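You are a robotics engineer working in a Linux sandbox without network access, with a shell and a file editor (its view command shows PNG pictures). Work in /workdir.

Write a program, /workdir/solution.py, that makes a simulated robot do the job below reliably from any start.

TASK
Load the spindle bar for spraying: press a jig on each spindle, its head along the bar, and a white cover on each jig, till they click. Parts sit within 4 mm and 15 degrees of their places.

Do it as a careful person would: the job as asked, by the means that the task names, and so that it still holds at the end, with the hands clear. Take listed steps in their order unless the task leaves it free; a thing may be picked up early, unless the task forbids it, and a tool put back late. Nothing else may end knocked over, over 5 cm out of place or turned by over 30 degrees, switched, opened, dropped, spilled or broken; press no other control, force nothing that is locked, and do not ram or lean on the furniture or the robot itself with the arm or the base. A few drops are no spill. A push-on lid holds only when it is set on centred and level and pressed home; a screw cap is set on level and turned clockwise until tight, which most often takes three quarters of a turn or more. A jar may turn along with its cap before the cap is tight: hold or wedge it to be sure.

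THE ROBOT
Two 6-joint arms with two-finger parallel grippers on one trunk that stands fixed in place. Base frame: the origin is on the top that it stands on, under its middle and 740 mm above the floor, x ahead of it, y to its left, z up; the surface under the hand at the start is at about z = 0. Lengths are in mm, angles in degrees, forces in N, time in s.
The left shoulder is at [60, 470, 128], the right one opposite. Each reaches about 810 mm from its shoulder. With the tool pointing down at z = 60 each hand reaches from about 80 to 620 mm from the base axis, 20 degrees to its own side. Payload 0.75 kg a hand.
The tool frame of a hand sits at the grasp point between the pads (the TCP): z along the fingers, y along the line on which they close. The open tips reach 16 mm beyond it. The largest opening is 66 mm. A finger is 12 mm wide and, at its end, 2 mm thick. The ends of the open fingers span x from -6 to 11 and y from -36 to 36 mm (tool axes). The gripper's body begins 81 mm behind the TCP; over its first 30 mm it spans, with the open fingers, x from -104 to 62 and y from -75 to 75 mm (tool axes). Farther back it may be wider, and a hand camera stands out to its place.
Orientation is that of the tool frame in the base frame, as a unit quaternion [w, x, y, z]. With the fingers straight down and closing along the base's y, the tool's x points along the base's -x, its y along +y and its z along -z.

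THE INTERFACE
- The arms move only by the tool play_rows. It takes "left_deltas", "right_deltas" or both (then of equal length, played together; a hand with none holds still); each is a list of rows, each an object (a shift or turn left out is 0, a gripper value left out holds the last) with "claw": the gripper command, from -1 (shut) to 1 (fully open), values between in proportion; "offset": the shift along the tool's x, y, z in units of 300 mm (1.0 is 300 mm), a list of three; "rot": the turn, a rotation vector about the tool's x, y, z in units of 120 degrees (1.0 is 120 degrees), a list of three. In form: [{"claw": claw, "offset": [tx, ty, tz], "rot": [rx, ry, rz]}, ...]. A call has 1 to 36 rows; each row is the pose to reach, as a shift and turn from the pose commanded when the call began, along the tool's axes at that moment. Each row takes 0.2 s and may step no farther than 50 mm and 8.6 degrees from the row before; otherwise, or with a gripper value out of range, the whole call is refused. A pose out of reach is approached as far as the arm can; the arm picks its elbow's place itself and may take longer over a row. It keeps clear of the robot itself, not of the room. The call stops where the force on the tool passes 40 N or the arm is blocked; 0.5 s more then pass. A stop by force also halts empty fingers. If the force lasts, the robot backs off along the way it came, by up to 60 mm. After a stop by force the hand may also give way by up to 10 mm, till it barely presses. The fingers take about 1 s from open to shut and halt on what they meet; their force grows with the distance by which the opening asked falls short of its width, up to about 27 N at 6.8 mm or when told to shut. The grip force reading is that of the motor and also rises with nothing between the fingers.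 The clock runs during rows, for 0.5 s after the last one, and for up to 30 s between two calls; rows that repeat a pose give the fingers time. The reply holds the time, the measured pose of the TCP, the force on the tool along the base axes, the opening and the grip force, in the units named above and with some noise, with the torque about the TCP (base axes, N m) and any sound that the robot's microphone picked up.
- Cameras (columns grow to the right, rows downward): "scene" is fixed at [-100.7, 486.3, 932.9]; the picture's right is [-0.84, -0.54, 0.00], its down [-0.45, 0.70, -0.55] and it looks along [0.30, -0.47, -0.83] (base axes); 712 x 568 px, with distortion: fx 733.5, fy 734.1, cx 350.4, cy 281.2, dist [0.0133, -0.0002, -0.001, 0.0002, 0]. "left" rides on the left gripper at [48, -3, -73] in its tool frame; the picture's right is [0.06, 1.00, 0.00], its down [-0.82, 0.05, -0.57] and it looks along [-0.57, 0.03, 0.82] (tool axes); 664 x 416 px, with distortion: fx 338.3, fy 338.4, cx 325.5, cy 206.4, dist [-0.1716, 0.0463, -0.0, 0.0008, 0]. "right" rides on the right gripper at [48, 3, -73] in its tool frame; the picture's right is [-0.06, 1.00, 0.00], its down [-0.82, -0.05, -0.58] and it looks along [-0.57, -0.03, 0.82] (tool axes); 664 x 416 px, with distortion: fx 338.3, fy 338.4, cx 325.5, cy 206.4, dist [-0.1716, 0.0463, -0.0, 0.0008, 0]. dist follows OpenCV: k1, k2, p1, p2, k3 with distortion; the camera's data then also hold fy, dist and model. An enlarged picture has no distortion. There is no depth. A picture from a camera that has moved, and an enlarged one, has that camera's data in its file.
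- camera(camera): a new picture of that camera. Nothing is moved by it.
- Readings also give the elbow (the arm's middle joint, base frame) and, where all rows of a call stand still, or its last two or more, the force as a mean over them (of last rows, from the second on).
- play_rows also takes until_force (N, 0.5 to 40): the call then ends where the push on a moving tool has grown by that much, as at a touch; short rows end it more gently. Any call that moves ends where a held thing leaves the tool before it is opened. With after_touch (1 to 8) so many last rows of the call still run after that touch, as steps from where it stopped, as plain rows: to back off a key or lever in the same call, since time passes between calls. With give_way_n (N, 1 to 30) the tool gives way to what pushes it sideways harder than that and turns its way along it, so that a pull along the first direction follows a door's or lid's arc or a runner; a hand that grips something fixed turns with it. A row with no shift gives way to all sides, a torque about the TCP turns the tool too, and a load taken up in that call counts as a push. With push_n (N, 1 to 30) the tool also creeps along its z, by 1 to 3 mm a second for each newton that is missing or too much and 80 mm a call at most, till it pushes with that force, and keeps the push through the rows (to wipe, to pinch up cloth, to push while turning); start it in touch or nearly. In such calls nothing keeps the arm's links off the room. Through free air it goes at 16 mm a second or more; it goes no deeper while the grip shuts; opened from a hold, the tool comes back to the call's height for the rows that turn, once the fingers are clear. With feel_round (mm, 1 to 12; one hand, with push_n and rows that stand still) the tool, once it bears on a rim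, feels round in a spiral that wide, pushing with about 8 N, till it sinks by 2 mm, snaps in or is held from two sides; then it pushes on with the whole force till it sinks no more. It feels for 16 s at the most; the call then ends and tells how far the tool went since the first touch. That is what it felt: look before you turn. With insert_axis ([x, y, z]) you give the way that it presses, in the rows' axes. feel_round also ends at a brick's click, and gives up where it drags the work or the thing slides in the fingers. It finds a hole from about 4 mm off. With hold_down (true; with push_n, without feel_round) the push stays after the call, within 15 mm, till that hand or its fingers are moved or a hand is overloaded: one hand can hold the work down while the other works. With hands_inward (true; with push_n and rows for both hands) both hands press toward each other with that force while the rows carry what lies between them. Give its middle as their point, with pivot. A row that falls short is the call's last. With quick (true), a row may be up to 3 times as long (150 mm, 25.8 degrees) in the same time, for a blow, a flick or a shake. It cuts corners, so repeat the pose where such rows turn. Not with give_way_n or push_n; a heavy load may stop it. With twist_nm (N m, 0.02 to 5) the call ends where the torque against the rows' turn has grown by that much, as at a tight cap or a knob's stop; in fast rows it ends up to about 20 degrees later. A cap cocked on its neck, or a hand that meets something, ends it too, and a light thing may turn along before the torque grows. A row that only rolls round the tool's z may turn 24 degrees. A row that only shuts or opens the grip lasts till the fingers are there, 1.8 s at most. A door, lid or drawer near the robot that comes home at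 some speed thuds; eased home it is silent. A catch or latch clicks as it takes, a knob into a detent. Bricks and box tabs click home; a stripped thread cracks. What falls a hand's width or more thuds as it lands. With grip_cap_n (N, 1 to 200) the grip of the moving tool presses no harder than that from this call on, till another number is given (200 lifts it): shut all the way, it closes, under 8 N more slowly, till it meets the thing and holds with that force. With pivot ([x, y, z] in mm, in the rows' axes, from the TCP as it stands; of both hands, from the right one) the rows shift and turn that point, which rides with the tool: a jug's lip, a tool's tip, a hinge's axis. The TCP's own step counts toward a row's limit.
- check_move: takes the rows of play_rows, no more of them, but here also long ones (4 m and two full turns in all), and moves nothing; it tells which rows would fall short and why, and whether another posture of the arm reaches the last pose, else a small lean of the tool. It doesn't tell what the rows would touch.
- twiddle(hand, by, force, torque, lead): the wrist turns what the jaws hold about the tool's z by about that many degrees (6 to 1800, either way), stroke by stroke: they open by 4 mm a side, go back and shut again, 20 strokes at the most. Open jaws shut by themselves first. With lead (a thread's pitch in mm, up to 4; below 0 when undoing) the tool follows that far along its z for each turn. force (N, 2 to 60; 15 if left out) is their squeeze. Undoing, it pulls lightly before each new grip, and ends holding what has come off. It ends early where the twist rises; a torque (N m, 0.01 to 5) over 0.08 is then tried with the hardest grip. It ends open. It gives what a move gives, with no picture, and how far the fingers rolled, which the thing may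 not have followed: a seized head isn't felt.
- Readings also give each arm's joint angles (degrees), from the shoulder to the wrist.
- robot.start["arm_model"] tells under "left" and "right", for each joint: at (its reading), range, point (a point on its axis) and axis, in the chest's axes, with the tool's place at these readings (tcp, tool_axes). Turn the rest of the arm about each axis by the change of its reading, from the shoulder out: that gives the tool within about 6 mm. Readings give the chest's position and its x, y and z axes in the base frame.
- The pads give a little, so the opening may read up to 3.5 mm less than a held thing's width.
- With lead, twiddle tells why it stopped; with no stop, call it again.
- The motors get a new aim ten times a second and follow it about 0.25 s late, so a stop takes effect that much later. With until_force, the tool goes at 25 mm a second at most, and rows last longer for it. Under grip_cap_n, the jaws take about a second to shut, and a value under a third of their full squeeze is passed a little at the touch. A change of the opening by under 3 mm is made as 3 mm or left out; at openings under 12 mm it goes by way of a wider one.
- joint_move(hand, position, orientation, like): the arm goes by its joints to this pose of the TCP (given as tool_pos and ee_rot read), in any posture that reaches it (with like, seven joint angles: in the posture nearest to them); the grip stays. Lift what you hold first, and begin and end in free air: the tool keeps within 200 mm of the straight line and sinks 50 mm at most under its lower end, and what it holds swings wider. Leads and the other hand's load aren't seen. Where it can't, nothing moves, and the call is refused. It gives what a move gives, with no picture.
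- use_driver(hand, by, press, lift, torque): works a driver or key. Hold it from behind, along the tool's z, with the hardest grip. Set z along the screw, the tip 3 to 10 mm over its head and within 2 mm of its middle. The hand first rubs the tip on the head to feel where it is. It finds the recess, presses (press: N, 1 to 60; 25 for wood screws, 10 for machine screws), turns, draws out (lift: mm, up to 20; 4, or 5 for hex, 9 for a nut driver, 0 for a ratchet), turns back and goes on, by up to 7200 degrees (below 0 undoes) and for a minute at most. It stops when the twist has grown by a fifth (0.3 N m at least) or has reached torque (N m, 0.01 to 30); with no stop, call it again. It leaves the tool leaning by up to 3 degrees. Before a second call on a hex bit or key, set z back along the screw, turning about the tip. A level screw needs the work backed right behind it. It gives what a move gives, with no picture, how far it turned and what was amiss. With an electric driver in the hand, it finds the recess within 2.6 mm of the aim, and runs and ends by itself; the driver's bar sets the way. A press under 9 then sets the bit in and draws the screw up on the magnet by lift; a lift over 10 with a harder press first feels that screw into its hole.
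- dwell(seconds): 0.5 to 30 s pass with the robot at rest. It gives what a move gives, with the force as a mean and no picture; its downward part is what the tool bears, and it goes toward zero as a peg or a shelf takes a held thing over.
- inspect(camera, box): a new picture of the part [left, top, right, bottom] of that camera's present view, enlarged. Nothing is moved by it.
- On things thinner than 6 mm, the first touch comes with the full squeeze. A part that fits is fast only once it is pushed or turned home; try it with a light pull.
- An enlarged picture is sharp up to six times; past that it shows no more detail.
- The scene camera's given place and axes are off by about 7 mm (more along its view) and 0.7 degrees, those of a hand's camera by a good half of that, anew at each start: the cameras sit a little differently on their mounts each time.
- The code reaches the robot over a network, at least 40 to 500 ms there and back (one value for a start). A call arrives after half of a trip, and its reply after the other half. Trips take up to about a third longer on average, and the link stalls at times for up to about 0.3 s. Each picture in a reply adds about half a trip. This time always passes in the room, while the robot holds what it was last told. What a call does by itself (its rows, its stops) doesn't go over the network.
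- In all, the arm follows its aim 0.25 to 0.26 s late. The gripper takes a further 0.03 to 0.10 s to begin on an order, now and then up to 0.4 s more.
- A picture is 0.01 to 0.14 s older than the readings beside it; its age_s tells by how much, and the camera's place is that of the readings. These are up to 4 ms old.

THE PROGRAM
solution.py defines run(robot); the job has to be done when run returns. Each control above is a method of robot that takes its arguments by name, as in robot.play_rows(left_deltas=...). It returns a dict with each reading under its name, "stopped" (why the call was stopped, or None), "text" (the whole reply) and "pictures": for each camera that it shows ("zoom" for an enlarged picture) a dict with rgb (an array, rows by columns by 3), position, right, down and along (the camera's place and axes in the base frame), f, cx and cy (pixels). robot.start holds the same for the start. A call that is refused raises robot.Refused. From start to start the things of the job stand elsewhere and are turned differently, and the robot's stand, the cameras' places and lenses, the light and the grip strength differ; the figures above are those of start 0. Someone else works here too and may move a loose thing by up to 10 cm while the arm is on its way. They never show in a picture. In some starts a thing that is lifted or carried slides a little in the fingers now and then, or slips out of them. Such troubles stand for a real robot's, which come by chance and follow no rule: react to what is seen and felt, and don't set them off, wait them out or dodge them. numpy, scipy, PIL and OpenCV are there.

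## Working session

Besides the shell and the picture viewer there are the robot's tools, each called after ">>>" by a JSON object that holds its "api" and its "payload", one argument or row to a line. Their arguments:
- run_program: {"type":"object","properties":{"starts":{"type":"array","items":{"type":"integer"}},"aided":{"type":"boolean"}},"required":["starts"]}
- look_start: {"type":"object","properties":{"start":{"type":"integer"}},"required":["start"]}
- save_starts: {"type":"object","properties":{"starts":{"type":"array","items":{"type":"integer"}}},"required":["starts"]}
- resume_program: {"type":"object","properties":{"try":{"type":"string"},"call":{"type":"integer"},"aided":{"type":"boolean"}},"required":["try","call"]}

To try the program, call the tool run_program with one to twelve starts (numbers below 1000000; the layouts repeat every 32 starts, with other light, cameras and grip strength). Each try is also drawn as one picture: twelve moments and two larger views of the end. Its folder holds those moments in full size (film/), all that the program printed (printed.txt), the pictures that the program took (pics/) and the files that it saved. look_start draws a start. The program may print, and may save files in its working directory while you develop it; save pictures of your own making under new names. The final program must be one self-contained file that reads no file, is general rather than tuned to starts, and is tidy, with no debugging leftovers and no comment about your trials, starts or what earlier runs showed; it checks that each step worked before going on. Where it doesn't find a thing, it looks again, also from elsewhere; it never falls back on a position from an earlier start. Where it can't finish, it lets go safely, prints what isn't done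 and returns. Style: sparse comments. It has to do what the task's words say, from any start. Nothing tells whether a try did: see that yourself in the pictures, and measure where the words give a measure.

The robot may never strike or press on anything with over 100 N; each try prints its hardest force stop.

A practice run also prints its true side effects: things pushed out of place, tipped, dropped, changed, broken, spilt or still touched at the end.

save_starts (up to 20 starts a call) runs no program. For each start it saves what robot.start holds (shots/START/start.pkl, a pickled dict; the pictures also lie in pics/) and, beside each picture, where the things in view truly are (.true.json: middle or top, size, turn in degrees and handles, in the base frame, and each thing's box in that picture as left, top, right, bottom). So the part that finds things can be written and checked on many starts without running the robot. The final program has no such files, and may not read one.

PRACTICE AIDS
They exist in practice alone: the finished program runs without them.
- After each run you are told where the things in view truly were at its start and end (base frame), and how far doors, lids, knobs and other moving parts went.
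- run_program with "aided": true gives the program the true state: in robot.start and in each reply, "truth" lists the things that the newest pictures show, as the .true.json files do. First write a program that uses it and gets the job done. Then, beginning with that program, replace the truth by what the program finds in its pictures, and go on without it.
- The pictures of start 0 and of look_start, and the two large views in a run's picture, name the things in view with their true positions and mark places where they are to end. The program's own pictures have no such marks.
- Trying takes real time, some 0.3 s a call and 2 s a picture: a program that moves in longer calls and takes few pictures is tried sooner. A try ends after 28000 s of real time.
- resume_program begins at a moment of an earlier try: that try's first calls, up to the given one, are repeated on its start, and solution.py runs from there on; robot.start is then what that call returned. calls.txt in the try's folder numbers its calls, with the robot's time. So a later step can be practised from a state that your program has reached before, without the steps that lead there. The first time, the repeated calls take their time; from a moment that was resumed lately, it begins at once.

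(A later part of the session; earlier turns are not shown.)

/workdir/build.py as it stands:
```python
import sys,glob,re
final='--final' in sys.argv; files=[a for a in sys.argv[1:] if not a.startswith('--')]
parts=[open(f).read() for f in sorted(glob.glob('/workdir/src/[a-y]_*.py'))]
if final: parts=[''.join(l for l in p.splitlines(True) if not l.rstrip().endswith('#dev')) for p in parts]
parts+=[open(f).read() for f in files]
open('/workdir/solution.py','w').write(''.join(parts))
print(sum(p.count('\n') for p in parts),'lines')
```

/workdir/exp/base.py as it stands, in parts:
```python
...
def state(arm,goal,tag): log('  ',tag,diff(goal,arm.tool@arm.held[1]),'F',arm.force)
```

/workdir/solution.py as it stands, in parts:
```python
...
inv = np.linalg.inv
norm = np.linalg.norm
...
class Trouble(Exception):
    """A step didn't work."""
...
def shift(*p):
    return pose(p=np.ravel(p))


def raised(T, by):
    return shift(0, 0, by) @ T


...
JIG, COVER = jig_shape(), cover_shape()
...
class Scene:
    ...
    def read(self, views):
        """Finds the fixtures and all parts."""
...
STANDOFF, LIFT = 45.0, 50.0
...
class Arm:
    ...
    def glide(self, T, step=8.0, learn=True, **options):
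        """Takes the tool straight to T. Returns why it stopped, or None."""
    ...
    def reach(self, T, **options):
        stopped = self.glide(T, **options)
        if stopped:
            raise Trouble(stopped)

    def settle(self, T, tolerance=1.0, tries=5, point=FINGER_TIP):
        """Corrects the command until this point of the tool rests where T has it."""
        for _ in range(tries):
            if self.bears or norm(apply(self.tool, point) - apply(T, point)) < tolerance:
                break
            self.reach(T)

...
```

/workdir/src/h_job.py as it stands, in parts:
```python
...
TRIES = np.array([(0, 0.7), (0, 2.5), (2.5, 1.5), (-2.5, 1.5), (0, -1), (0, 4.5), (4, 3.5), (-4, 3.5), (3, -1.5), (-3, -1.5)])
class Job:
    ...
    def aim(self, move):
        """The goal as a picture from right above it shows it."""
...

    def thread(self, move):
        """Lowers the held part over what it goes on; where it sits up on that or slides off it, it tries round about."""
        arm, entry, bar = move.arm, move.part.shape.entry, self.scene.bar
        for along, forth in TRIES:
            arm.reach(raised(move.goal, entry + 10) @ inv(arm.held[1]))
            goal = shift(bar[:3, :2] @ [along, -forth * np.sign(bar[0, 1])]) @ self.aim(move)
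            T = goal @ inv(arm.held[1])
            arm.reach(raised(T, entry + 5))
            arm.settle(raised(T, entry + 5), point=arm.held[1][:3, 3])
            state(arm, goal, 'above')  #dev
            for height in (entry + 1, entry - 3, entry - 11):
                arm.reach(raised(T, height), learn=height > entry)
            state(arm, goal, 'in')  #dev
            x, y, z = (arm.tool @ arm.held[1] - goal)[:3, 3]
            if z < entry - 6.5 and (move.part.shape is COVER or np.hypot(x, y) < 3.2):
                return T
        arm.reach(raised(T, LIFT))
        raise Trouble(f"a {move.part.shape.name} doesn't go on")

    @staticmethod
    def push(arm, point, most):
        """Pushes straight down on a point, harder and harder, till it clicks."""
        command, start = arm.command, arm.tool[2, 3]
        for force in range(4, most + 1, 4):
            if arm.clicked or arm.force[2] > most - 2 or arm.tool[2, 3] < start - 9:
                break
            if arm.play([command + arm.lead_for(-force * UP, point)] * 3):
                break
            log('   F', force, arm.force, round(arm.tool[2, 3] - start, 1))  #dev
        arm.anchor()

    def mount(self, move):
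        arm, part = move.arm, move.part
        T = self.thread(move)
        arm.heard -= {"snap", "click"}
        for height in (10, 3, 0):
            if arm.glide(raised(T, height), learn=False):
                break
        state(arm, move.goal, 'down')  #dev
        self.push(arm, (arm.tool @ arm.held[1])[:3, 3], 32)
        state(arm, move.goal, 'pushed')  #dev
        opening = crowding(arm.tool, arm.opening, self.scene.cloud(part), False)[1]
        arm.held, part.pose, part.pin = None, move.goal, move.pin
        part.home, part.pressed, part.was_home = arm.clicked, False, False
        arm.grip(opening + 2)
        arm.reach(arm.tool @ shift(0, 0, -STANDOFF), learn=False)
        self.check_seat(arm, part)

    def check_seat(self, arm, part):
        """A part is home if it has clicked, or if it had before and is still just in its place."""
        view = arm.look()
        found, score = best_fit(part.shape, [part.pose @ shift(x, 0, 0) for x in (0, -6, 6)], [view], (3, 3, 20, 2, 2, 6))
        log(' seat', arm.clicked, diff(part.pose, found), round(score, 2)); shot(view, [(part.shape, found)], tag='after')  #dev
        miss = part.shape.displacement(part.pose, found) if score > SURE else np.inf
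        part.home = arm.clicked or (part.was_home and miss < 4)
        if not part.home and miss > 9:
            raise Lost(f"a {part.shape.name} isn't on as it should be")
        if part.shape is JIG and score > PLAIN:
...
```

```bash
cd /workdir && sed -n 110,185p src/d_fit.py; sed -n 1,58p src/b_shapes.py; ls runs/041_start130/pics | sed -n 50,80p | tr '\n' ' '
```

```text
    across = tangent[:, ::-1] * [1, -1]
    scale = np.sum((view.project(at + normal) - pixels) * across, 1)
    across, scale = across * np.sign(scale)[:, None], np.abs(scale) + 1e-6
    step = np.maximum(0.7, reach * scale / 9)
    line = pixels[:, None] + (step[:, None] * np.arange(-11, 12))[..., None] * across[:, None]
    profile = sum(sample(view.rgb, line + k * tangent[:, None]).astype(np.float32) for k in (-1, 0, 1)) / 3
    return at, normal, outer, scale, step, profile, view.shows(line)


def edge_candidates(profile, shown):
    """Where along each profile there are edges with no table on their inner side, and how sure each one is."""
    rise = norm(profile[:, 2:] - profile[:, :-2], axis=2) / (profile[:, 1:-1].mean(2) + 60)
    before, here, after = rise[:, :-2], rise[:, 1:-1], rise[:, 2:]
    place = np.arange(-9, 10) + 0.5 * (after - before) / np.maximum(2 * here - before - after, 1e-6)
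    sure = here ** 2 / (here ** 2 + 0.1 ** 2) * (here >= before) * (here > after) * shown[:, :-4] * shown[:, 4:]
    return place, sure * ramp(redness(profile[:, :-4]), -0.26, -0.17)


def solidity(shape, T, views):
    """Falls to 0 where the table shows in the place of the shape."""
    points = apply(T, shape.points[::len(shape.points) // 100 + 1])
    pixels = [(view, view.project(points)) for view in views]
    colours = np.vstack([sample(view.rgb, at)[view.shows(at)] for view, at in pixels]).astype(np.float32)
    return ramp(np.sum(redness(colours) < -0.2) / (len(colours) + 1), 0.35, 0.07)


LOOSE, CLOSE, UPRIGHT = (20, 20, 20, 15, 15, 15), (4, 4, 4, 3, 3, 3), (0.3, 0.3, 5, 10, 10, 3)
LIKELY, SURE, PLAIN = 0.34, 0.42, 0.52       # scores of a fit


def fit(shape, T, views, spread=LOOSE, reaches=(7, 4, 2.5)):
    """Moves a shape until its outline lies on the pictures' edges. Returns the pose and the share that does.

    spread tells how far the first guess may be off: turns about, and shifts along, the shape's own axes.
    """
    if not views:
        return T, 0.0
    middle, start = shift(shape.centre), T
    stiffness = np.diag(np.array(spread, float) ** -2)
    for reach in reaches:
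        at, normal, outer, scale, step, profile, shown = (
            np.concatenate(column) for column in zip(*(edge_profiles(shape, T, view, reach) for view in views)))
        if outer.sum() < 15:
            return T, 0.0
        place, sure = edge_candidates(profile, shown)
        place = place * (step / scale)[:, None]
        arm, normal = apply(inv(T @ middle), at), normal @ T[:3, :3]
        J = np.c_[np.radians(np.cross(arm, normal)), normal]
        so_far = inv(start @ middle) @ T @ middle
        so_far = np.r_[rotvec(so_far[:3, :3]), so_far[:3, 3]]
        noise = (0.7 / scale) ** 2 + 0.5 ** 2
        x, rows = np.zeros(6), np.arange(len(at))
        for width in reach * np.array([0.55, 0.45, 0.35, 0.28, 0.2, 0.15]):
            miss = place - (J @ x)[:, None]
            likely = sure * np.exp(-0.5 * miss ** 2 / (noise + width ** 2)[:, None])
            best = likely.argmax(1)
            weight = likely[rows, best] * np.where(outer, 0.25, 0.1) / (noise + 0.3 * width ** 2)
            x += np.linalg.solve(J.T @ (J * weight[:, None]) + stiffness,
                                 J.T @ (weight * miss[rows, best]) - stiffness @ (so_far + x))
        T = T @ middle @ pose(rot(x[:3]), x[3:]) @ inv(middle)
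    agree = (sure * np.exp(-0.5 * (place - (J @ x)[:, None]) ** 2 / (1.5 * noise)[:, None])).max(1)
    score = np.average(agree, weights=np.where(outer, 1, 0.3) * np.minimum(scale, 1.5))
    return T, float(score if shape.field is None else score * solidity(shape, T, views))


def best_views(shape, T, views, count=8):
    points = apply(T, shape.points[::len(shape.points) // 60])
    merit = [view.shows(view.project(points)).mean() ** 2 / np.median(norm(points - view.eye, axis=1)) for view in views]
    return [views[k] for k in np.argsort(merit)[::-1][:count] if merit[k] > 0.1 * max(merit)]


def rim(x, y, z):
    return refine(box_sides((-x, x), (-y, y), (z, z)), max(x, y) / 6)[0]


def all_rotations(directions=240, rolls=16):

# ---------------------------------------------------------------- shapes

def refine(sheet, step):
    """Subdivides a grid of vertices (m, n, k) until no edge is longer than step."""
    for _ in range(2):
        counts = np.ceil(norm(np.diff(sheet[..., :3], axis=0), axis=-1).max(1) / step).clip(1).astype(int)
        strips = [np.linspace(a, b, n, endpoint=False) for a, b, n in zip(sheet, sheet[1:], counts)]
        sheet = np.concatenate(strips + [sheet[-1:]]).swapaxes(0, 1)
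    return sheet


def thin_out(points, cell):
    """Indices of one point per cell."""
    key = np.floor(points / cell).astype(np.int64) @ [1 << 40, 1 << 20, 1]
    return np.unique(key, return_index=True)[1]


def lathe(profile, x=0.0, y=0.0, segments=16):
    a = np.linspace(0, 2 * np.pi, segments + 1)
    return np.array([np.c_[x + r * np.cos(a), y + r * np.sin(a), np.full(len(a), z)] for r, z in profile])


def plate(x, y, z):
    return grid(x, y, [z]).reshape(2, 2, 3)


def box_sides(x, y, z):
    ring = [(x[0], y[0]), (x[1], y[0]), (x[1], y[1]), (x[0], y[1]), (x[0], y[0])]
    return np.array([[(*corner, height) for corner in ring] for height in z], float)


def arch(x, half, top, rise, feet, power=2.4):
    """U-shaped section at x, from the foot at -y over the top to the foot at +y."""
    a = np.linspace(np.pi, 0, 13)
    y = half * np.sign(np.cos(a)) * np.abs(np.cos(a)) ** (2 / power)
    z = top - rise + rise * np.abs(np.sin(a)) ** (2 / power)
    return np.c_[np.full(15, x), np.r_[-half, y, half], np.r_[feet[0], z, feet[1]]]


class Shape:
    """A body made of sheets: its possible outline edges, surface points and distance field."""

    def __init__(self, outlined, plain=(), step=2.5, field=True):
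        edges = [self.edges_of(refine(sheet, step)) for sheet in outlined]
        self.edge_at, self.edge_along, self.side_a, self.side_b = np.concatenate(edges, 1)
        fine = np.vstack([refine(s, step * 0.28).reshape(-1, 3) for s in [*outlined, *plain]])
        self.points = fine[thin_out(fine, step)]
        self.low, self.high = fine.min(0), fine.max(0)
        self.centre = (self.low + self.high) / 2
        self.radius = norm(self.points - self.centre, axis=1).max()
        self.field = None
        if field:
            self.corner = self.low - 16
            empty = np.ones(np.ceil(self.high - self.low + 33).astype(int), bool)
            empty[tuple(np.rint(fine - self.corner).astype(int).T)] = False
            self.field = ndimage.distance_transform_edt(empty).astype(np.float32)

072_right.png 074_right.json 074_right.png 077_right.json 077_right.png 079_right.json 079_right.png 083_right.json 083_right.png 087_left.json 087_left.png 089_left.json 089_left.png 096_left.json 096_left.png 1001_right.json 1001_right.png 1004_right.json 1004_right.png 1007_left.json 1007_left.png 100_left.json 100_left.png 1012_left.json 1012_left.png 1022_left.json 1022_left.png 1026_left.json 1026_left.png 102_left.json 102_left.png 
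```

```bash
cd /workdir && ls runs/041_start130/pics | grep -E '^1[0-3][0-9]_.*png' | tr '\n' ' '; python - <<'EOF'
import cv2,glob,numpy as np,re
fs=sorted(f for f in glob.glob('/workdir/runs/041_start130/pics/1[01][0-9]_left.png'))
print(fs)
cv2.imwrite('/workdir/v/a.jpg',np.hstack([cv2.imread(f) for f in fs[2:4]]))
EOF
```

```text
100_left.png 102_left.png 104_left.png 112_left.png 129_left.png 136_left.png 138_left.png ['/workdir/runs/041_start130/pics/100_left.png', '/workdir/runs/041_start130/pics/102_left.png', '/workdir/runs/041_start130/pics/104_left.png', '/workdir/runs/041_start130/pics/112_left.png']
```

View /workdir/v/a.jpg

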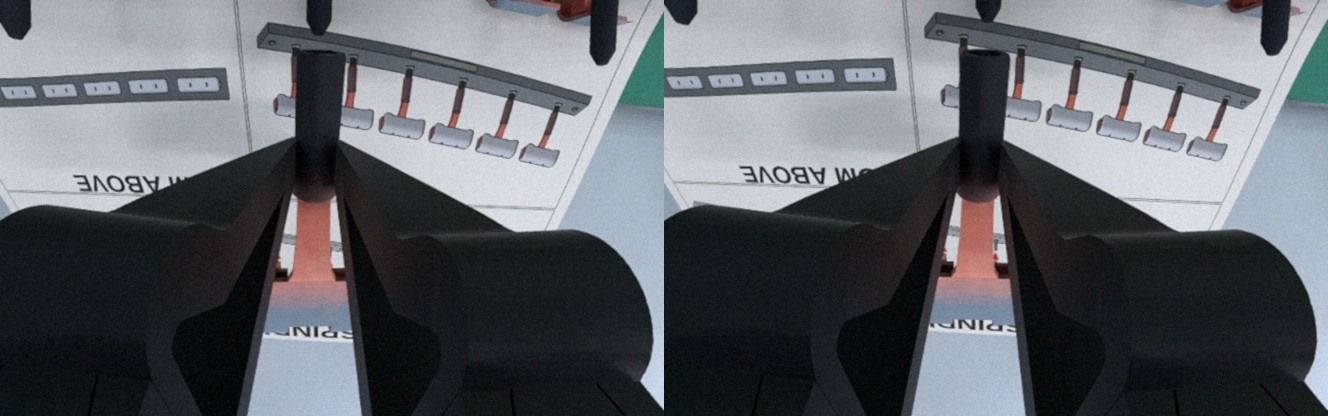

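```bash
cd /workdir && for r in 041_start156 033_start99; do echo == $r; grep -B17 -A14 'seat False' runs/$r/log.txt | grep -v '  spindle' | cut -c1-170 | head -36; done
```

```text
== 041_start156
  leave [0.4 0.  0.9] 0.7
 in hand [ -0.9  -1.   -0.2 -12.3  -0.1   0.4] 0.51 0.73 10.5
[8] REPLAN 2 0.4
 in hand [ 0.  -0.   0.1  0.1 -0.3  0.2] 0.86 0.86 10.5
[9] in hand [-0.1 -1.5 -1.1 -0.7  0.   0. ] 0.79 0.79 10.5
[10] target [ 0.3  0.4 -0. ] 0.84
   above [-0.1 -0.7 37.1 -0.2  0.3  0.3] F [-1.3 -2.9 -0.3]
   in [-0.5 -2.7 21.7 -0.  -0.1 -0.2] F [1.4 0.1 2.2]
   short 9.4 1.2 [-0.  -0.7 -0.3 -0.6  0.3 -1. ] ['clock: 234.7']
   short 16.1 1.3 [ 0.  -1.3 -0.6 -0.4  0.9 -1.4] ['clock: 235.9']
   short 18.8 1.6 [ 0.1 -1.4 -0.7 -0.5  1.1 -1.5] ['clock: 237.2']
   down [ 0.9 -2.1 18.8 -1.4  0.2  0.7] F [-7.6 -8.  19.7]
   F 4 [-6.8 -7.1 22.1] -0.2
   F 8 [-7.4 -6.7 25.9] -0.5
   F 12 [-7.  -7.6 26.9] -1.3
   F 16 [-7.6 -7.7 30.6] -1.8
   pushed [ 1.3 -1.3 17.1 -1.4 -0.1  0.6] F [-1.2 -0.4  0.1]
 seat False [-0.6  0.4  1.3  0.2  0.  -0.4] 0.84
[11]PRESS right jig 2 tip[  0  -5 102] a[-0.  -0.3 -0.9] x[ 0.  -0.9  0.3]
   F 4 [5.5 7.2 3.2] -0.1
   F 8 [0.4 2.7 3.2] -0.1
   F 12 [0.3 0.7 4.4] -0.2
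   F 16 [3.4 4.3 9.6] -0.4
   F 20 [-1.4 -1.2 10.1] -0.7
   F 24 [ 2.1  4.  17.6] -0.9
   F 28 [-0.3 -0.6 17.5] -1.2
   !! right ['heard: snap'] None 270.2
   F 32 [ 1.9  3.2 22.2] -1.9
 seat True [-0.2 -1.4 -2.7 -1.5  0.4 -0.7] 0.75
[12]MOVE left jig [175.1  46.    9. ] 3 3.3 tip[ 0 -2 25] a[ 0.  -0.9 -0.5] x[ 0.   0.5 -0.9] 24.0 56.2
 examine 2 [-0.8 -1.5 -0.5  0.   0.1 -0. ] [ 0.  -0.4 -0.3 -1.1  0.1  0.2] 0.79
[13][14] grasp [ 0.8  0.2  0.1  0.3 -0.  -0.2] [-1.2  3.   1. ] opening 10.5 12 [ 1.4 -0.4  1.   0.2 -0.   0.2] [-1.7  3.6  0.8]
== 033_start99
 in hand [-0.4  0.2  1.6  0.4  2.8 -1.5] 0.68 0.68 10.7
[2] in hand [  0.2  -3.8  -1.2 -11.8  -2.5  -6.5] 0.47 0.84 10.7
[3] REPLAN 2 0.5
 in hand [ 0.2  0.3  0.1  0.1 -0.3 -0.1] 0.72 0.72 10.7
[4] in hand [-0.   0.2  0.1  0.1 -0.  -0.1] 0.72 0.72 10.7
[5] target [-0.2  0.1  0. ] 0.74
   above [ 0.1  0.4 36.3  0.3  0.   0.1] F [0.4 0.4 1.9]
   in [-0.5 -2.9 21.7 -0.2 -0.2 -0.2] F [ 0.5 -0.5  2.2]
   short 12.8 1.9 [ 0.1 -1.  -0.4 -0.8  0.5 -1.4] ['clock: 196.7']
   short 15.5 1.8 [ 0.1 -1.2 -0.6 -0.6  0.8 -1.6] ['clock: 198.0']
   down [ 0.9 -1.9 15.4 -1.4  0.3  1.2] F [-6.6 -9.  18.6]
   F 4 [-7.7 -7.3 25.3] -0.4
   F 8 [-7.8 -8.6 26.1] -0.7
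   F 12 [-6.3 -5.6 28.3] -1.0
   F 16 [-7.2 -9.1 29.1] -1.2
   F 20 [-4.6 -5.5 34.8] -1.7
   pushed [ 1.  -1.3 13.7 -1.1 -0.1  1.4] F [-1.7 -3.4  1.4]
 seat False [-0.1 -0.6  0.6 -0.3 -0.2  7.9] 0.89
[6]  TURN 2 0.0 7.9
PRESS right jig 2 tip[ -1  -5 101] a[-0.  -0.2 -1. ] x[-0.1 -1.   0.2]
   F 4 [-0.2 -0.6  8.4] -0.3
   F 8 [ 3.5  4.6 15.7] -0.6
   F 12 [ 3.8  3.  17.2] -0.6
   F 16 [ 1.9  3.1 21. ] -0.7
   !! right ['heard: snap'] None 237.0
   F 20 [-0.9 -1.7 20.7] -1.7
 seat True [-0.2 -0.6 -2.2 -1.  -0.3 -0.3] 0.76
[7]MOVE left jig [302.1 439.6   9. ] 3 3.1 tip[ 0 -1 25] a[ 0.  -0.7 -0.7] x[ 0.   0.7 -0.7] 24.0 63.3
 examine 2 [-0.  0.  0.  0. -0. -0.] [ 0.  0.  0.  0. -0. -0.] 0.0
[8][9]TROUBLE Lost a jig isn't where it was
```

```bash
cd /workdir && python - <<'EOF'
p='/workdir/src/h_job.py'; s=open(p).read()
a=s.index('    def thread(self, move):'); b=s.index('    @staticmethod\n    def push(')
s=s[:a]+'''    @staticmethod
    def lower(arm, goal):
        """Lowers the held part to goal. Returns False if it sits up on what it goes on, or goes down beside it."""
        shape, T = arm.held[0].shape, goal @ inv(arm.held[1])
        arm.reach(raised(T, shape.entry + 5))
        arm.settle(raised(T, shape.entry + 5), point=arm.held[1][:3, 3])
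        state(arm, goal, 'above')  #dev
        for up in (1, -3, -11):
            arm.reach(raised(T, shape.entry + up), learn=up > 0)
        state(arm, goal, 'in')  #dev
        x, y, z = (arm.tool @ arm.held[1] - goal)[:3, 3]
        if z > shape.entry - 6.5 or (shape is JIG and np.hypot(x, y) > 3.2):
            return False
        arm.heard -= {"snap", "click"}
        for height in (10, 3, 0):
            if arm.glide(raised(T, height), learn=False):
                break
        state(arm, goal, 'down')  #dev
        return arm.clicked or norm((arm.tool @ arm.held[1] - goal)[:2, 3]) < 5

    def thread(self, move):
        """Sets the held part on; where it misses, it tries round about."""
        arm, shape, bar = move.arm, move.part.shape, self.scene.bar
        for along, forth in TRIES:
            arm.reach(raised(move.goal, shape.entry + 10) @ inv(arm.held[1]))
            if self.lower(arm, shift(bar[:3, :2] @ [along, -forth * np.sign(bar[0, 1])]) @ self.aim(move)):
                return
        arm.reach(raised(move.goal, LIFT) @ inv(arm.held[1]))
        raise Trouble(f"a {shape.name} doesn't go on")

'''+s[b:]
old='''        T = self.thread(move)
        arm.heard -= {"snap", "click"}
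        for height in (10, 3, 0):
            if arm.glide(raised(T, height), learn=False):
                break
        state(arm, move.goal, 'down')  #dev
'''
assert old in s
s=s.replace(old,'        self.thread(move)\n')
open(p,'w').write(s)
EOF
python build.py exp/base.py && python -c "import solution"; python -m pyflakes solution.py 2>/dev/null | head
```

```text
2018 lines
```

>>> {"api": "run_program", "payload": {
  "starts": [129,135,138,145,153,159]
}}

```text
start 129: the program ran to its end; ended at 1479 s after 834 calls; force stops 0; side effects: none; picture: runs/042_start129/film.png
truly, at the start (base frame, mm): clean jig middle [435.0, 311.0, 19.0], turned 141.0 degrees; clean jig middle [298.0, 408.0, 9.0], turned 118.0 degrees; clean jig middle [259.0, 417.0, 8.0], turned 31.0 degrees; clean jig middle [365.0, 166.0, 15.0], turned -55.0 degrees; clean jig middle [370.0, 333.0, 8.0], turned 128.0 degrees; clean jig middle [157.0, 2.0, 8.0], turned -167.0 degrees; bare cover middle [385.0, 53.0, 12.0], turned 83.0 degrees; bare cover middle [327.0, -160.0, 20.0], turned -90.0 degrees; bare cover middle [302.0, -289.0, 12.0], turned 92.0 degrees; bare cover middle [231.0, -298.0, 12.0], turned 123.0 degrees; bare cover middle [213.0, 188.0, 12.0], turned -63.0 degrees; bare cover middle [243.0, -160.0, 20.0], turned -90.0 degrees; supply blister tray middle [285.0, -120.0, 8.0], turned -90.0 degrees; leaflet middle [599.0, -10.0, 133.0], turned -92.0 degrees
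truly, at the end (base frame, mm): clean jig middle [435.0, 275.0, 86.0], turned 89.0 degrees; clean jig middle [435.0, 5.0, 86.0], turned 89.0 degrees; clean jig middle [435.0, 95.0, 86.0], turned 88.0 degrees; clean jig middle [435.0, 185.0, 86.0], turned -91.0 degrees; clean jig middle [435.0, -85.0, 86.0], turned 91.0 degrees; clean jig middle [435.0, -175.0, 86.0], turned 90.0 degrees; bare cover middle [124.0, 3.0, 36.0], turned -73.0 degrees; bare cover middle [435.0, -175.0, 124.0], turned 90.0 degrees; bare cover middle [435.0, 5.0, 124.0], turned -91.0 degrees; bare cover middle [435.0, 95.0, 124.0], turned 90.0 degrees; bare cover middle [435.0, 275.0, 124.0], turned 89.0 degrees; bare cover middle [435.0, -85.0, 124.0], turned 90.0 degrees
Trouble: a cover isn't where it was
Not done: cover on spindle 5

start 135: the program ran to its end; ended at 6203 s after 3299 calls; force stops 0; side effects: none; picture: runs/042_start135/film.png
truly, at the start (base frame, mm): clean jig middle [252.0, 311.0, 8.0], turned -179.0 degrees; clean jig middle [192.0, 26.0, 8.0], turned -161.0 degrees; clean jig middle [126.0, -130.0, 9.0], turned -136.0 degrees; clean jig middle [389.0, 317.0, 8.0], turned 110.0 degrees; clean jig middle [281.0, 375.0, 8.0], turned 68.0 degrees; clean jig middle [134.0, 197.0, 8.0], turned 38.0 degrees; bare cover middle [224.0, 206.0, 12.0], turned 107.0 degrees; bare cover middle [268.0, -376.0, 12.0], turned 86.0 degrees; bare cover middle [373.0, 14.0, 12.0], turned -67.0 degrees; bare cover middle [421.0, -324.0, 12.0], turned 62.0 degrees; bare cover middle [299.0, -8.0, 15.0], turned 127.0 degrees; bare cover middle [148.0, -167.0, 12.0], turned -4.0 degrees; supply blister tray middle [285.0, -170.0, 8.0], turned -90.0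 degrees; leaflet middle [563.0, -56.0, 133.0], turned -90.0 degrees
truly, at the end (base frame, mm): clean jig middle [435.0, -45.0, 86.0], turned 89.0 degrees; clean jig middle [435.0, -135.0, 86.0], turned 90.0 degrees; clean jig middle [435.0, 45.0, 86.0], turned 89.0 degrees; clean jig middle [435.0, 135.0, 86.0], turned 88.0 degrees; clean jig middle [435.0, -225.0, 86.0], turned 89.0 degrees; clean jig middle [435.0, 225.0, 86.0], turned 88.0 degrees; bare cover middle [435.0, 225.0, 124.0], turned -90.0 degrees; bare cover middle [435.0, -45.0, 124.0], turned -90.0 degrees; bare cover middle [435.0, -135.0, 124.0], turned 90.0 degrees; bare cover middle [435.0, -225.0, 124.0], turned 91.0 degrees; bare cover middle [238.0, 0.0, 36.0], turned -135.0 degrees; bare cover middle [435.0, 135.0, 124.0], turned 89.0 degrees; scrap tray middle [400.0, 750.0, 15.0], turned -90.0 degrees; supply blister tray middle [285.0, -170.0, 8.0], turned -90.0 degrees
Trouble: a jig isn't where it was
Trouble: a cover isn't where it was
Not done: cover on spindle 4

start 138: the program ran to its end; ended at 1099 s after 696 calls; force stops 0; side effects: none; picture: runs/042_start138/film.png
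truly, at the start (base frame, mm): clean jig middle [330.0, 323.0, 10.0], turned -58.0 degrees; clean jig middle [298.0, 255.0, 30.0], turned -34.0 degrees; clean jig middle [329.0, 74.0, 10.0], turned 23.0 degrees; clean jig middle [321.0, 164.0, 15.0], turned 119.0 degrees; clean jig middle [172.0, 299.0, 8.0], turned -72.0 degrees; clean jig middle [273.0, 39.0, 8.0], turned -81.0 degrees; bare cover middle [134.0, 121.0, 12.0], turned -97.0 degrees; bare cover middle [121.0, -131.0, 12.0], turned -21.0 degrees; bare cover middle [128.0, -39.0, 12.0], turned 101.0 degrees; bare cover middle [205.0, 17.0, 12.0], turned -64.0 degrees; bare cover middle [255.0, -309.0, 12.0], turned 158.0 degrees; bare cover middle [115.0, -226.0, 12.0], turned -68.0 degrees; supply blister tray middle [235.0, -120.0, 8.0], turned -90.0 degrees
truly, at the end (base frame, mm): clean jig middle [385.0, 95.0, 86.0], turned 91.0 degrees; clean jig middle [385.0, 275.0, 86.0], turned -90.0 degrees; clean jig middle [385.0, 185.0, 86.0], turned -91.0 degrees; clean jig middle [385.0, 5.0, 86.0], turned 91.0 degrees; clean jig middle [385.0, -85.0, 86.0], turned 90.0 degrees; clean jig middle [385.0, -175.0, 86.0], turned 90.0 degrees; bare cover middle [385.0, 185.0, 124.0], turned 90.0 degrees; bare cover middle [385.0, -175.0, 124.0], turned -90.0 degrees; bare cover middle [385.0, 95.0, 124.0], turned 91.0 degrees; bare cover middle [385.0, 275.0, 124.0], turned 90.0 degrees; bare cover middle [385.0, -85.0, 124.0], turned 90.0 degrees; bare cover middle [385.0, 5.0, 124.0], turned 90.0 degrees
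All six jigs and covers are home.

start 145: the program ran to its end; ended at 1814 s after 1103 calls; force stops 0; side effects: none; picture: runs/042_start145/film.png
truly, at the start (base frame, mm): clean jig middle [150.0, 223.0, 8.0], turned 59.0 degrees; clean jig middle [381.0, 268.0, 8.0], turned -169.0 degrees; clean jig middle [358.0, 186.0, 22.0], turned 44.0 degrees; clean jig middle [123.0, -24.0, 8.0], turned 161.0 degrees; clean jig middle [345.0, 367.0, 8.0], turned 174.0 degrees; clean jig middle [360.0, 115.0, 8.0], turned -13.0 degrees; bare cover middle [180.0, 102.0, 12.0], turned 108.0 degrees; bare cover middle [236.0, 13.0, 12.0], turned -22.0 degrees; bare cover middle [384.0, -62.0, 12.0], turned -87.0 degrees; bare cover middle [367.0, -299.0, 12.0], turned 132.0 degrees; bare cover middle [131.0, -112.0, 12.0], turned 169.0 degrees; supply blister tray middle [285.0, -120.0, 8.0], turned -90.0 degrees; leaflet middle [589.0, 58.0, 133.0], turned -97.0 degrees
truly, at the end (base frame, mm): clean jig middle [435.0, 95.0, 86.0], turned 90.0 degrees; clean jig middle [435.0, 275.0, 86.0], turned 89.0 degrees; clean jig middle [435.0, -175.0, 86.0], turned -89.0 degrees; clean jig middle [435.0, -85.0, 86.0], turned 91.0 degrees; clean jig middle [435.0, 185.0, 86.0], turned 91.0 degrees; bare cover middle [435.0, 185.0, 124.0], turned -89.0 degrees; bare cover middle [435.0, 275.0, 124.0], turned -90.0 degrees; bare cover middle [435.0, -175.0, 124.0], turned 90.0 degrees; bare cover middle [435.0, -85.0, 124.0], turned 90.0 degrees
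Trouble: stopped in row 5 (right hand): the held thing left the tool; the commanded pose is now the measured one
Trouble: stopped in row 6 (right hand): the held thing left the tool; the commanded pose is now the measured one
Trouble: a cover isn't where it was
Trouble: the fingers didn't close on a cover as planned
All six jigs and covers are home.

start 153: the program ran to its end; ended at 1408 s after 842 calls; force stops 0; side effects: none; picture: runs/042_start153/film.png
truly, at the start (base frame, mm): clean jig middle [182.0, 171.0, 8.0], turned -131.0 degrees; clean jig middle [441.0, 423.0, 8.0], turned -8.0 degrees; clean jig middle [196.0, 47.0, 8.0], turned -82.0 degrees; clean jig middle [424.0, 405.0, 19.0], turned -8.0 degrees; clean jig middle [230.0, 25.0, 8.0], turned 112.0 degrees; clean jig middle [181.0, 324.0, 8.0], turned 82.0 degrees; bare cover middle [376.0, -166.0, 12.0], turned -92.0 degrees; bare cover middle [100.0, -12.0, 12.0], turned -102.0 degrees; bare cover middle [331.0, -309.0, 12.0], turned 17.0 degrees; bare cover middle [285.0, -161.0, 20.0], turned -90.0 degrees; bare cover middle [323.0, 71.0, 17.0], turned -142.0 degrees; bare cover middle [64.0, -92.0, 12.0], turned 16.0 degrees; supply blister tray middle [285.0, -120.0, 8.0], turned -90.0 degrees; leaflet middle [584.0, 52.0, 133.0], turned -85.0 degrees
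truly, at the end (base frame, mm): clean jig middle [435.0, 185.0, 86.0], turned 90.0 degrees; clean jig middle [435.0, -175.0, 86.0], turned 90.0 degrees; clean jig middle [435.0, 275.0, 86.0], turned 89.0 degrees; clean jig middle [435.0, -85.0, 86.0], turned 89.0 degrees; clean jig middle [435.0, 5.0, 86.0], turned 89.0 degrees; clean jig middle [435.0, 95.0, 86.0], turned 90.0 degrees; bare cover middle [435.0, 95.0, 124.0], turned 90.0 degrees; bare cover middle [435.0, 5.0, 124.0], turned 90.0 degrees; bare cover middle [435.0, -85.0, 124.0], turned -90.0 degrees; bare cover middle [435.0, -175.0, 124.0], turned 90.0 degrees; bare cover middle [435.0, 185.0, 124.0], turned 90.0 degrees; bare cover middle [435.0, 275.0, 124.0], turned 90.0 degrees
Trouble: the fingers didn't close on a cover as planned
All six jigs and covers are home.

start 159: the program ran to its end; ended at 1271 s after 769 calls; force stops 0; side effects: none; picture: runs/042_start159/film.png
truly, at the start (base frame, mm): clean jig middle [345.0, 241.0, 14.0], turned -9.0 degrees; clean jig middle [149.0, -10.0, 8.0], turned -174.0 degrees; clean jig middle [319.0, 372.0, 19.0], turned -55.0 degrees; clean jig middle [341.0, 396.0, 8.0], turned -78.0 degrees; clean jig middle [345.0, -114.0, 26.0], turned -117.0 degrees; clean jig middle [121.0, 284.0, 8.0], turned 88.0 degrees; bare cover middle [330.0, -56.0, 12.0], turned -92.0 degrees; bare cover middle [61.0, -166.0, 12.0], turned 145.0 degrees; bare cover middle [245.0, -323.0, 12.0], turned 38.0 degrees; bare cover middle [235.0, -210.0, 20.0], turned -90.0 degrees; bare cover middle [273.0, -43.0, 12.0], turned -85.0 degrees; bare cover middle [149.0, 120.0, 12.0], turned -162.0 degrees; leaflet middle [532.0, -13.0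, 133.0], turned -91.0 degrees; supply blister tray middle [234.0, -170.0, 8.0], turned -89.0 degrees
truly, at the end (base frame, mm): clean jig middle [385.0, 225.0, 86.0], turned 90.0 degrees; clean jig middle [385.0, -225.0, 86.0], turned 90.0 degrees; clean jig middle [385.0, 45.0, 86.0], turned 90.0 degrees; clean jig middle [385.0, -45.0, 86.0], turned 91.0 degrees; clean jig middle [385.0, -135.0, 86.0], turned -90.0 degrees; clean jig middle [385.0, 135.0, 86.0], turned 90.0 degrees; bare cover middle [385.0, -45.0, 124.0], turned 90.0 degrees; bare cover middle [385.0, 135.0, 124.0], turned -90.0 degrees; bare cover middle [385.0, 45.0, 124.0], turned 89.0 degrees; bare cover middle [385.0, -225.0, 124.0], turned 90.0 degrees; bare cover middle [385.0, 225.0, 124.0], turned 89.0 degrees; bare cover middle [385.0, -135.0, 124.0], turned 90.0 degrees; scrap tray middle [350.0, 750.0, 15.0], turned -90.0 degrees
Trouble: stopped in row 12 (right hand): the held thing left the tool; the commanded pose is now the measured one
All six jigs and covers are home.
```

```bash
cd /workdir && for s in 129 135; do echo == $s; grep -E 'MOVE|TROUBLE|SURVEY|REPLAN|ASIDE' runs/042_start$s/log.txt | sed 's/^\(\[[0-9]*\]\)*//' | grep -v jig | cut -c1-190 | head -32; done
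```

```text
== 129
SURVEY 26 j[360, 166, 15]0.68 j[364, 333, 9]0.68 j[152, 1, 9]0.64 j[252, 415, 9]0.63 j[428, 311, 19]0.61 j[291, 408, 9]0.49 c[208, 187, 12]0.87 c[380, 52, 12]0.85 c[299, -290, 12]0.84 c[227,
MOVE right cover [379.8  52.4  12.1] (array([370. ,  53.6]), 'NUDGE') 16.7 tip[  2  -7 -10] a[-0.3  1.  -0. ] x[1.  0.3 0. ] 63.0 401.8
MOVE left cover [369.1  51.3  15.6] (array([120.,   0.]), array([1., 0., 0.])) 14.2 tip[10  9  1] a[-0.3  1.  -0. ] x[-1.  -0.3  0. ] 40.8 494.7
MOVE right cover [119.9   0.1  36.1] 1 2.3 tip[-3  0 -4] a[-0.5  0.  -0.9] x[-0.9  0.   0.5] 36.2 447.9
TROUBLE Lost a cover isn't where it was
SURVEY 26 j40.65 j10.65 j00.61 j30.67 j50.66 j20.64 c[208, 187, 12]0.87 c[299, -290, 12]0.83 c[227, -299, 12]0.82 c[323, -161, 19]0.65 c[239, -161, 19]0.60 c[-2, 18, 14]0.36
MOVE right cover [ 323.1 -161.    19.4] 0 5.3 tip[ 0  0 -2] a[ 0.  0. -1.] x[1. 0. 0.] 36.2 735.8
MOVE right cover [ 239.1 -161.3   19.3] 1 5.8 tip[1 0 0] a[ 0.3  0.  -1. ] x[1.  0.  0.3] 36.2 807.7
MOVE left cover [208.2 187.1  12.1] (array([160., 120.]), array([-1.,  0.,  0.])) 9.2 tip[4 7 1] a[ 0.5  0.9 -0. ] x[ 0.9 -0.5  0. ] 40.8 688.7
MOVE left cover [160.1 119.9  36.1] 5 2.2 tip[ 5  0 -3] a[ 0.7  0.  -0.7] x[0.7 0.  0.7] 36.2 889.2
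MOVE right cover [ 298.9 -290.2   12.1] (array([ 360., -320.]), array([-1.,  0.,  0.])) 9.2 tip[4 7 1] a[ 0.5  0.9 -0. ] x[ 0.9 -0.5  0. ] 40.8 859.1
MOVE right cover [ 360.1 -319.9   36.1] 2 2.2 tip[ 3  0 -4] a[ 0.5  0.  -0.9] x[0.9 0.  0.5] 36.2 979.5
MOVE right cover [ 227.3 -299.3   12.1] (array([ 120., -200.]), array([-1.,  0.,  0.])) 9.3 tip[4 7 1] a[ 0.5  0.9 -0. ] x[ 0.9 -0.5  0. ] 40.8 1036.1
MOVE left cover [ 119.9 -200.1   36.1] 3 1.8 tip[ 3  0 -4] a[ 0.5  0.  -0.9] x[0.9 0.  0.5] 36.2 948.1
SURVEY 26 j40.57 j10.59 j00.62 j30.69 j50.76 j20.58 c50.76 c20.58 c30.69 c00.62 c10.59
SURVEY 26 j40.55 j10.62 j00.63 j30.66 j50.68 j20.57 c50.68 c20.57 c30.66 c00.63 c10.62
SURVEY 26 j40.59 j10.57 j00.63 j30.68 j50.70 j20.59 c50.70 c20.59 c30.68 c00.63 c10.57
== 135
SURVEY 26 j[193, 27, 9]0.73 j[135, 197, 9]0.72 j[390, 317, 9]0.71 j[253, 312, 9]0.70 j[282, 375, 9]0.66 j[126, -129, 9]0.64 c[373, 15, 12]0.88 c[300, -8, 15]0.88 c[421, -324, 12]0.88 c[268, 
SURVEY 26 j[131, 48, 9]0.74 j[135, 197, 9]0.73 j[253, 312, 9]0.70 j[282, 375, 9]0.70 j[390, 317, 9]0.69 j[126, -129, 9]0.65 c[374, 15, 12]0.87 c[268, -376, 12]0.86 c[224, 206, 12]0.84 c[300,
MOVE left cover [373.5  14.6  12.1] (array([120.,   0.]), array([-1.,  0.,  0.])) 12.8 tip[ 4 -7  1] a[ 0.5 -0.9 -0. ] x[ 0.9  0.5 -0. ] 40.8 513.9
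MOVE right cover [119.9   0.1  36.1] 1 1.7 tip[ 3  0 -4] a[ 0.5  0.  -0.9] x[0.9 0.  0.5] 36.2 690.3
MOVE right cover [ 147.9 -166.2   12.1] (array([120., -40.]), array([-1.,  0.,  0.])) 8.7 tip[4 7 1] a[ 0.5  0.9 -0. ] x[ 0.9 -0.5  0. ] 40.8 745.2
MOVE left cover [119.9 -40.1  36.1] 4 1.6 tip[ 3  0 -4] a[ 0.5  0.  -0.9] x[0.9 0.  0.5] 36.2 643.0
MOVE right cover [ 421.2 -323.7   12.1] (array([ 360., -360.]), array([-1.,  0.,  0.])) 9.5 tip[ 4 -7  1] a[ 0.5 -0.9 -0. ] x[ 0.9  0.5 -0. ] 40.8 788.9
MOVE right cover [ 360.1 -360.1   36.1] 0 1.9 tip[ 3  0 -4] a[ 0.5  0.  -0.9] x[0.9 0.  0.5] 36.2 885.6
MOVE right cover [ 268.1 -376.1   12.1] (array([ 360., -360.]), array([1., 0., 0.])) 9.4 tip[-4 -8  1] a[-0.5 -0.9 -0. ] x[-0.9  0.5  0. ] 40.8 933.5
MOVE right cover [ 360.1 -359.9   36.1] 2 2.0 tip[-3  0 -4] a[-0.5  0.  -0.9] x[-0.9  0.   0.5] 36.2 973.1
MOVE left cover [224.2 206.4  12.1] (array([240., 160.]), array([-1.,  0.,  0.])) 11.4 tip[-10  -9   1] a[ 0.3 -1.  -0. ] x[ 1.   0.3 -0. ] 40.8 850.1
MOVE left cover [240.  159.8  36.1] 5 2.3 tip[ 5  0 -3] a[ 0.7  0.  -0.7] x[0.7 0.  0.7] 36.2 1072.8
MOVE right cover [299.5  -8.1  14.9] (array([120.,   0.]), array([-1.,  0.,  0.])) 13.3 tip[16  7  1] a[ 0.5  0.9 -0. ] x[ 0.9 -0.5  0. ] 40.8 1040.7
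MOVE left cover [119.9  -0.1  36.1] 3 1.7 tip[ 3  0 -4] a[ 0.5  0.  -0.9] x[0.9 0.  0.5] 36.2 1126.5
TROUBLE Lost a cover isn't where it was
SURVEY 26 j10.71 j50.70 j20.68 j00.72 j40.70 j30.69 c10.71 c20.68 c50.70 c00.72 c40.70
SURVEY 25 j10.64 j50.69 j20.68 j00.67 j40.69 j30.66 c10.64 c20.68 c50.69 c00.67 c40.69 c[122, -12, 36]0.73
MOVE right cover [121.9 -11.6  36.1] (array([240.,   0.]), array([ 0., -1.,  0.])) 33.8 tip[4 7 1] a[ 0.5  0.9 -0. ] x[ 0.9 -0.5  0. ] 40.8 1401.5
MOVE right cover [240.1   0.1  12.1] (array([240.,   0.]), array([ 0., -1.,  0.])) 34.0 tip[ 0 10  1] a[ 0.  1. -0.] x[ 1. -0.  0.] 40.8 1481.8
MOVE left cover [242.8   6.1  11.8] (array([242.7,   6.1]), 'NUDGE') 23.9 tip[ 0 -6  0] a[ 0.  1. -0.] x[ 0.9 -0.  -0.3] 49.0 1355.8
MOVE left cover [241.6   4.   17.7] (array([240.,   0.]), array([ 0., -1.,  0.])) 39.0 tip[10  9  1] a[-0.3  1.  -0. ] x[1.  0.3 0. ] 40.8 1548.2
MOVE left cover [244.6   6.6  13.3] (array([244.5,   6.6]), 'NUDGE') 23.7 tip[ 0 -6  0] a[ 0.  1. -0.] x[ 0.9 -0.   0.3] 49.0 1557.5
MOVE right cover [245.7   8.   17.3] (array([240.,   0.]), array([ 0., -1.,  0.])) 41.9 tip[-10   9   1] a[ 0.3  1.  -0. ] x[ 1.  -0.3  0. ] 40.8 1519.1
MOVE left cover [249.3  13.   12.4] (array([240.,   0.]), array([ 0., -1.,  0.])) 42.0 tip[ 0  3 -2] a[ 0.   0.9 -0.3] x[ 1. -0.  0.] 45.2 1595.8
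MOVE left cover [240.2  -0.   12.1] (array([240.,   0.]), array([ 0., -1.,  0.])) 43.0 tip[ 0 10  1] a[ 0.  1. -0.] x[ 1. -0.  0.] 40.8 1657.2
MOVE right cover [233.4   0.9  16.7] (array([240.,   0.]), array([-1.,  0.,  0.])) 44.6 tip[3 0 2] a[0.5 0.  0.9] x[ 0.9  0.  -0.5] 36.2 1625.4
MOVE right cover [239.9  -0.1  36.1] (array([240.,   0.]), array([-1.,  0.,  0.])) 47.1 tip[3 0 2] a[0.5 0.  0.9] x[ 0.9  0.  -0.5] 36.2 1723.6
MOVE right cover [239.9  -0.1  36.1] (array([240.,   0.]), array([-1.,  0.,  0.])) 50.1 tip[3 0 2] a[0.5 0.  0.9] x[ 0.9  0.  -0.5] 36.2 1769.8
MOVE right cover [239.9  -0.1  36.1] (array([240.,   0.]), array([-1.,  0.,  0.])) 53.1 tip[3 0 2] a[0.5 0.  0.9] x[ 0.9  0.  -0.5] 36.2 1820.9
MOVE right cover [239.9  -0.1  36.1] (array([240.,   0.]), array([-1.,  0.,  0.])) 56.1 tip[3 0 2] a[0.5 0.  0.9] x[ 0.9  0.  -0.5] 36.2 1869.4
MOVE right cover [239.9  -0.1  36.1] (array([240.,   0.]), array([-1.,  0.,  0.])) 59.1 tip[3 0 2] a[0.5 0.  0.9] x[ 0.9  0.  -0.5] 36.2 1918.4
MOVE right cover [239.9  -0.1  36.1] (array([240.,   0.]), array([-1.,  0.,  0.])) 62.1 tip[3 0 2] a[0.5 0.  0.9] x[ 0.9  0.  -0.5] 36.2 1968.7
```

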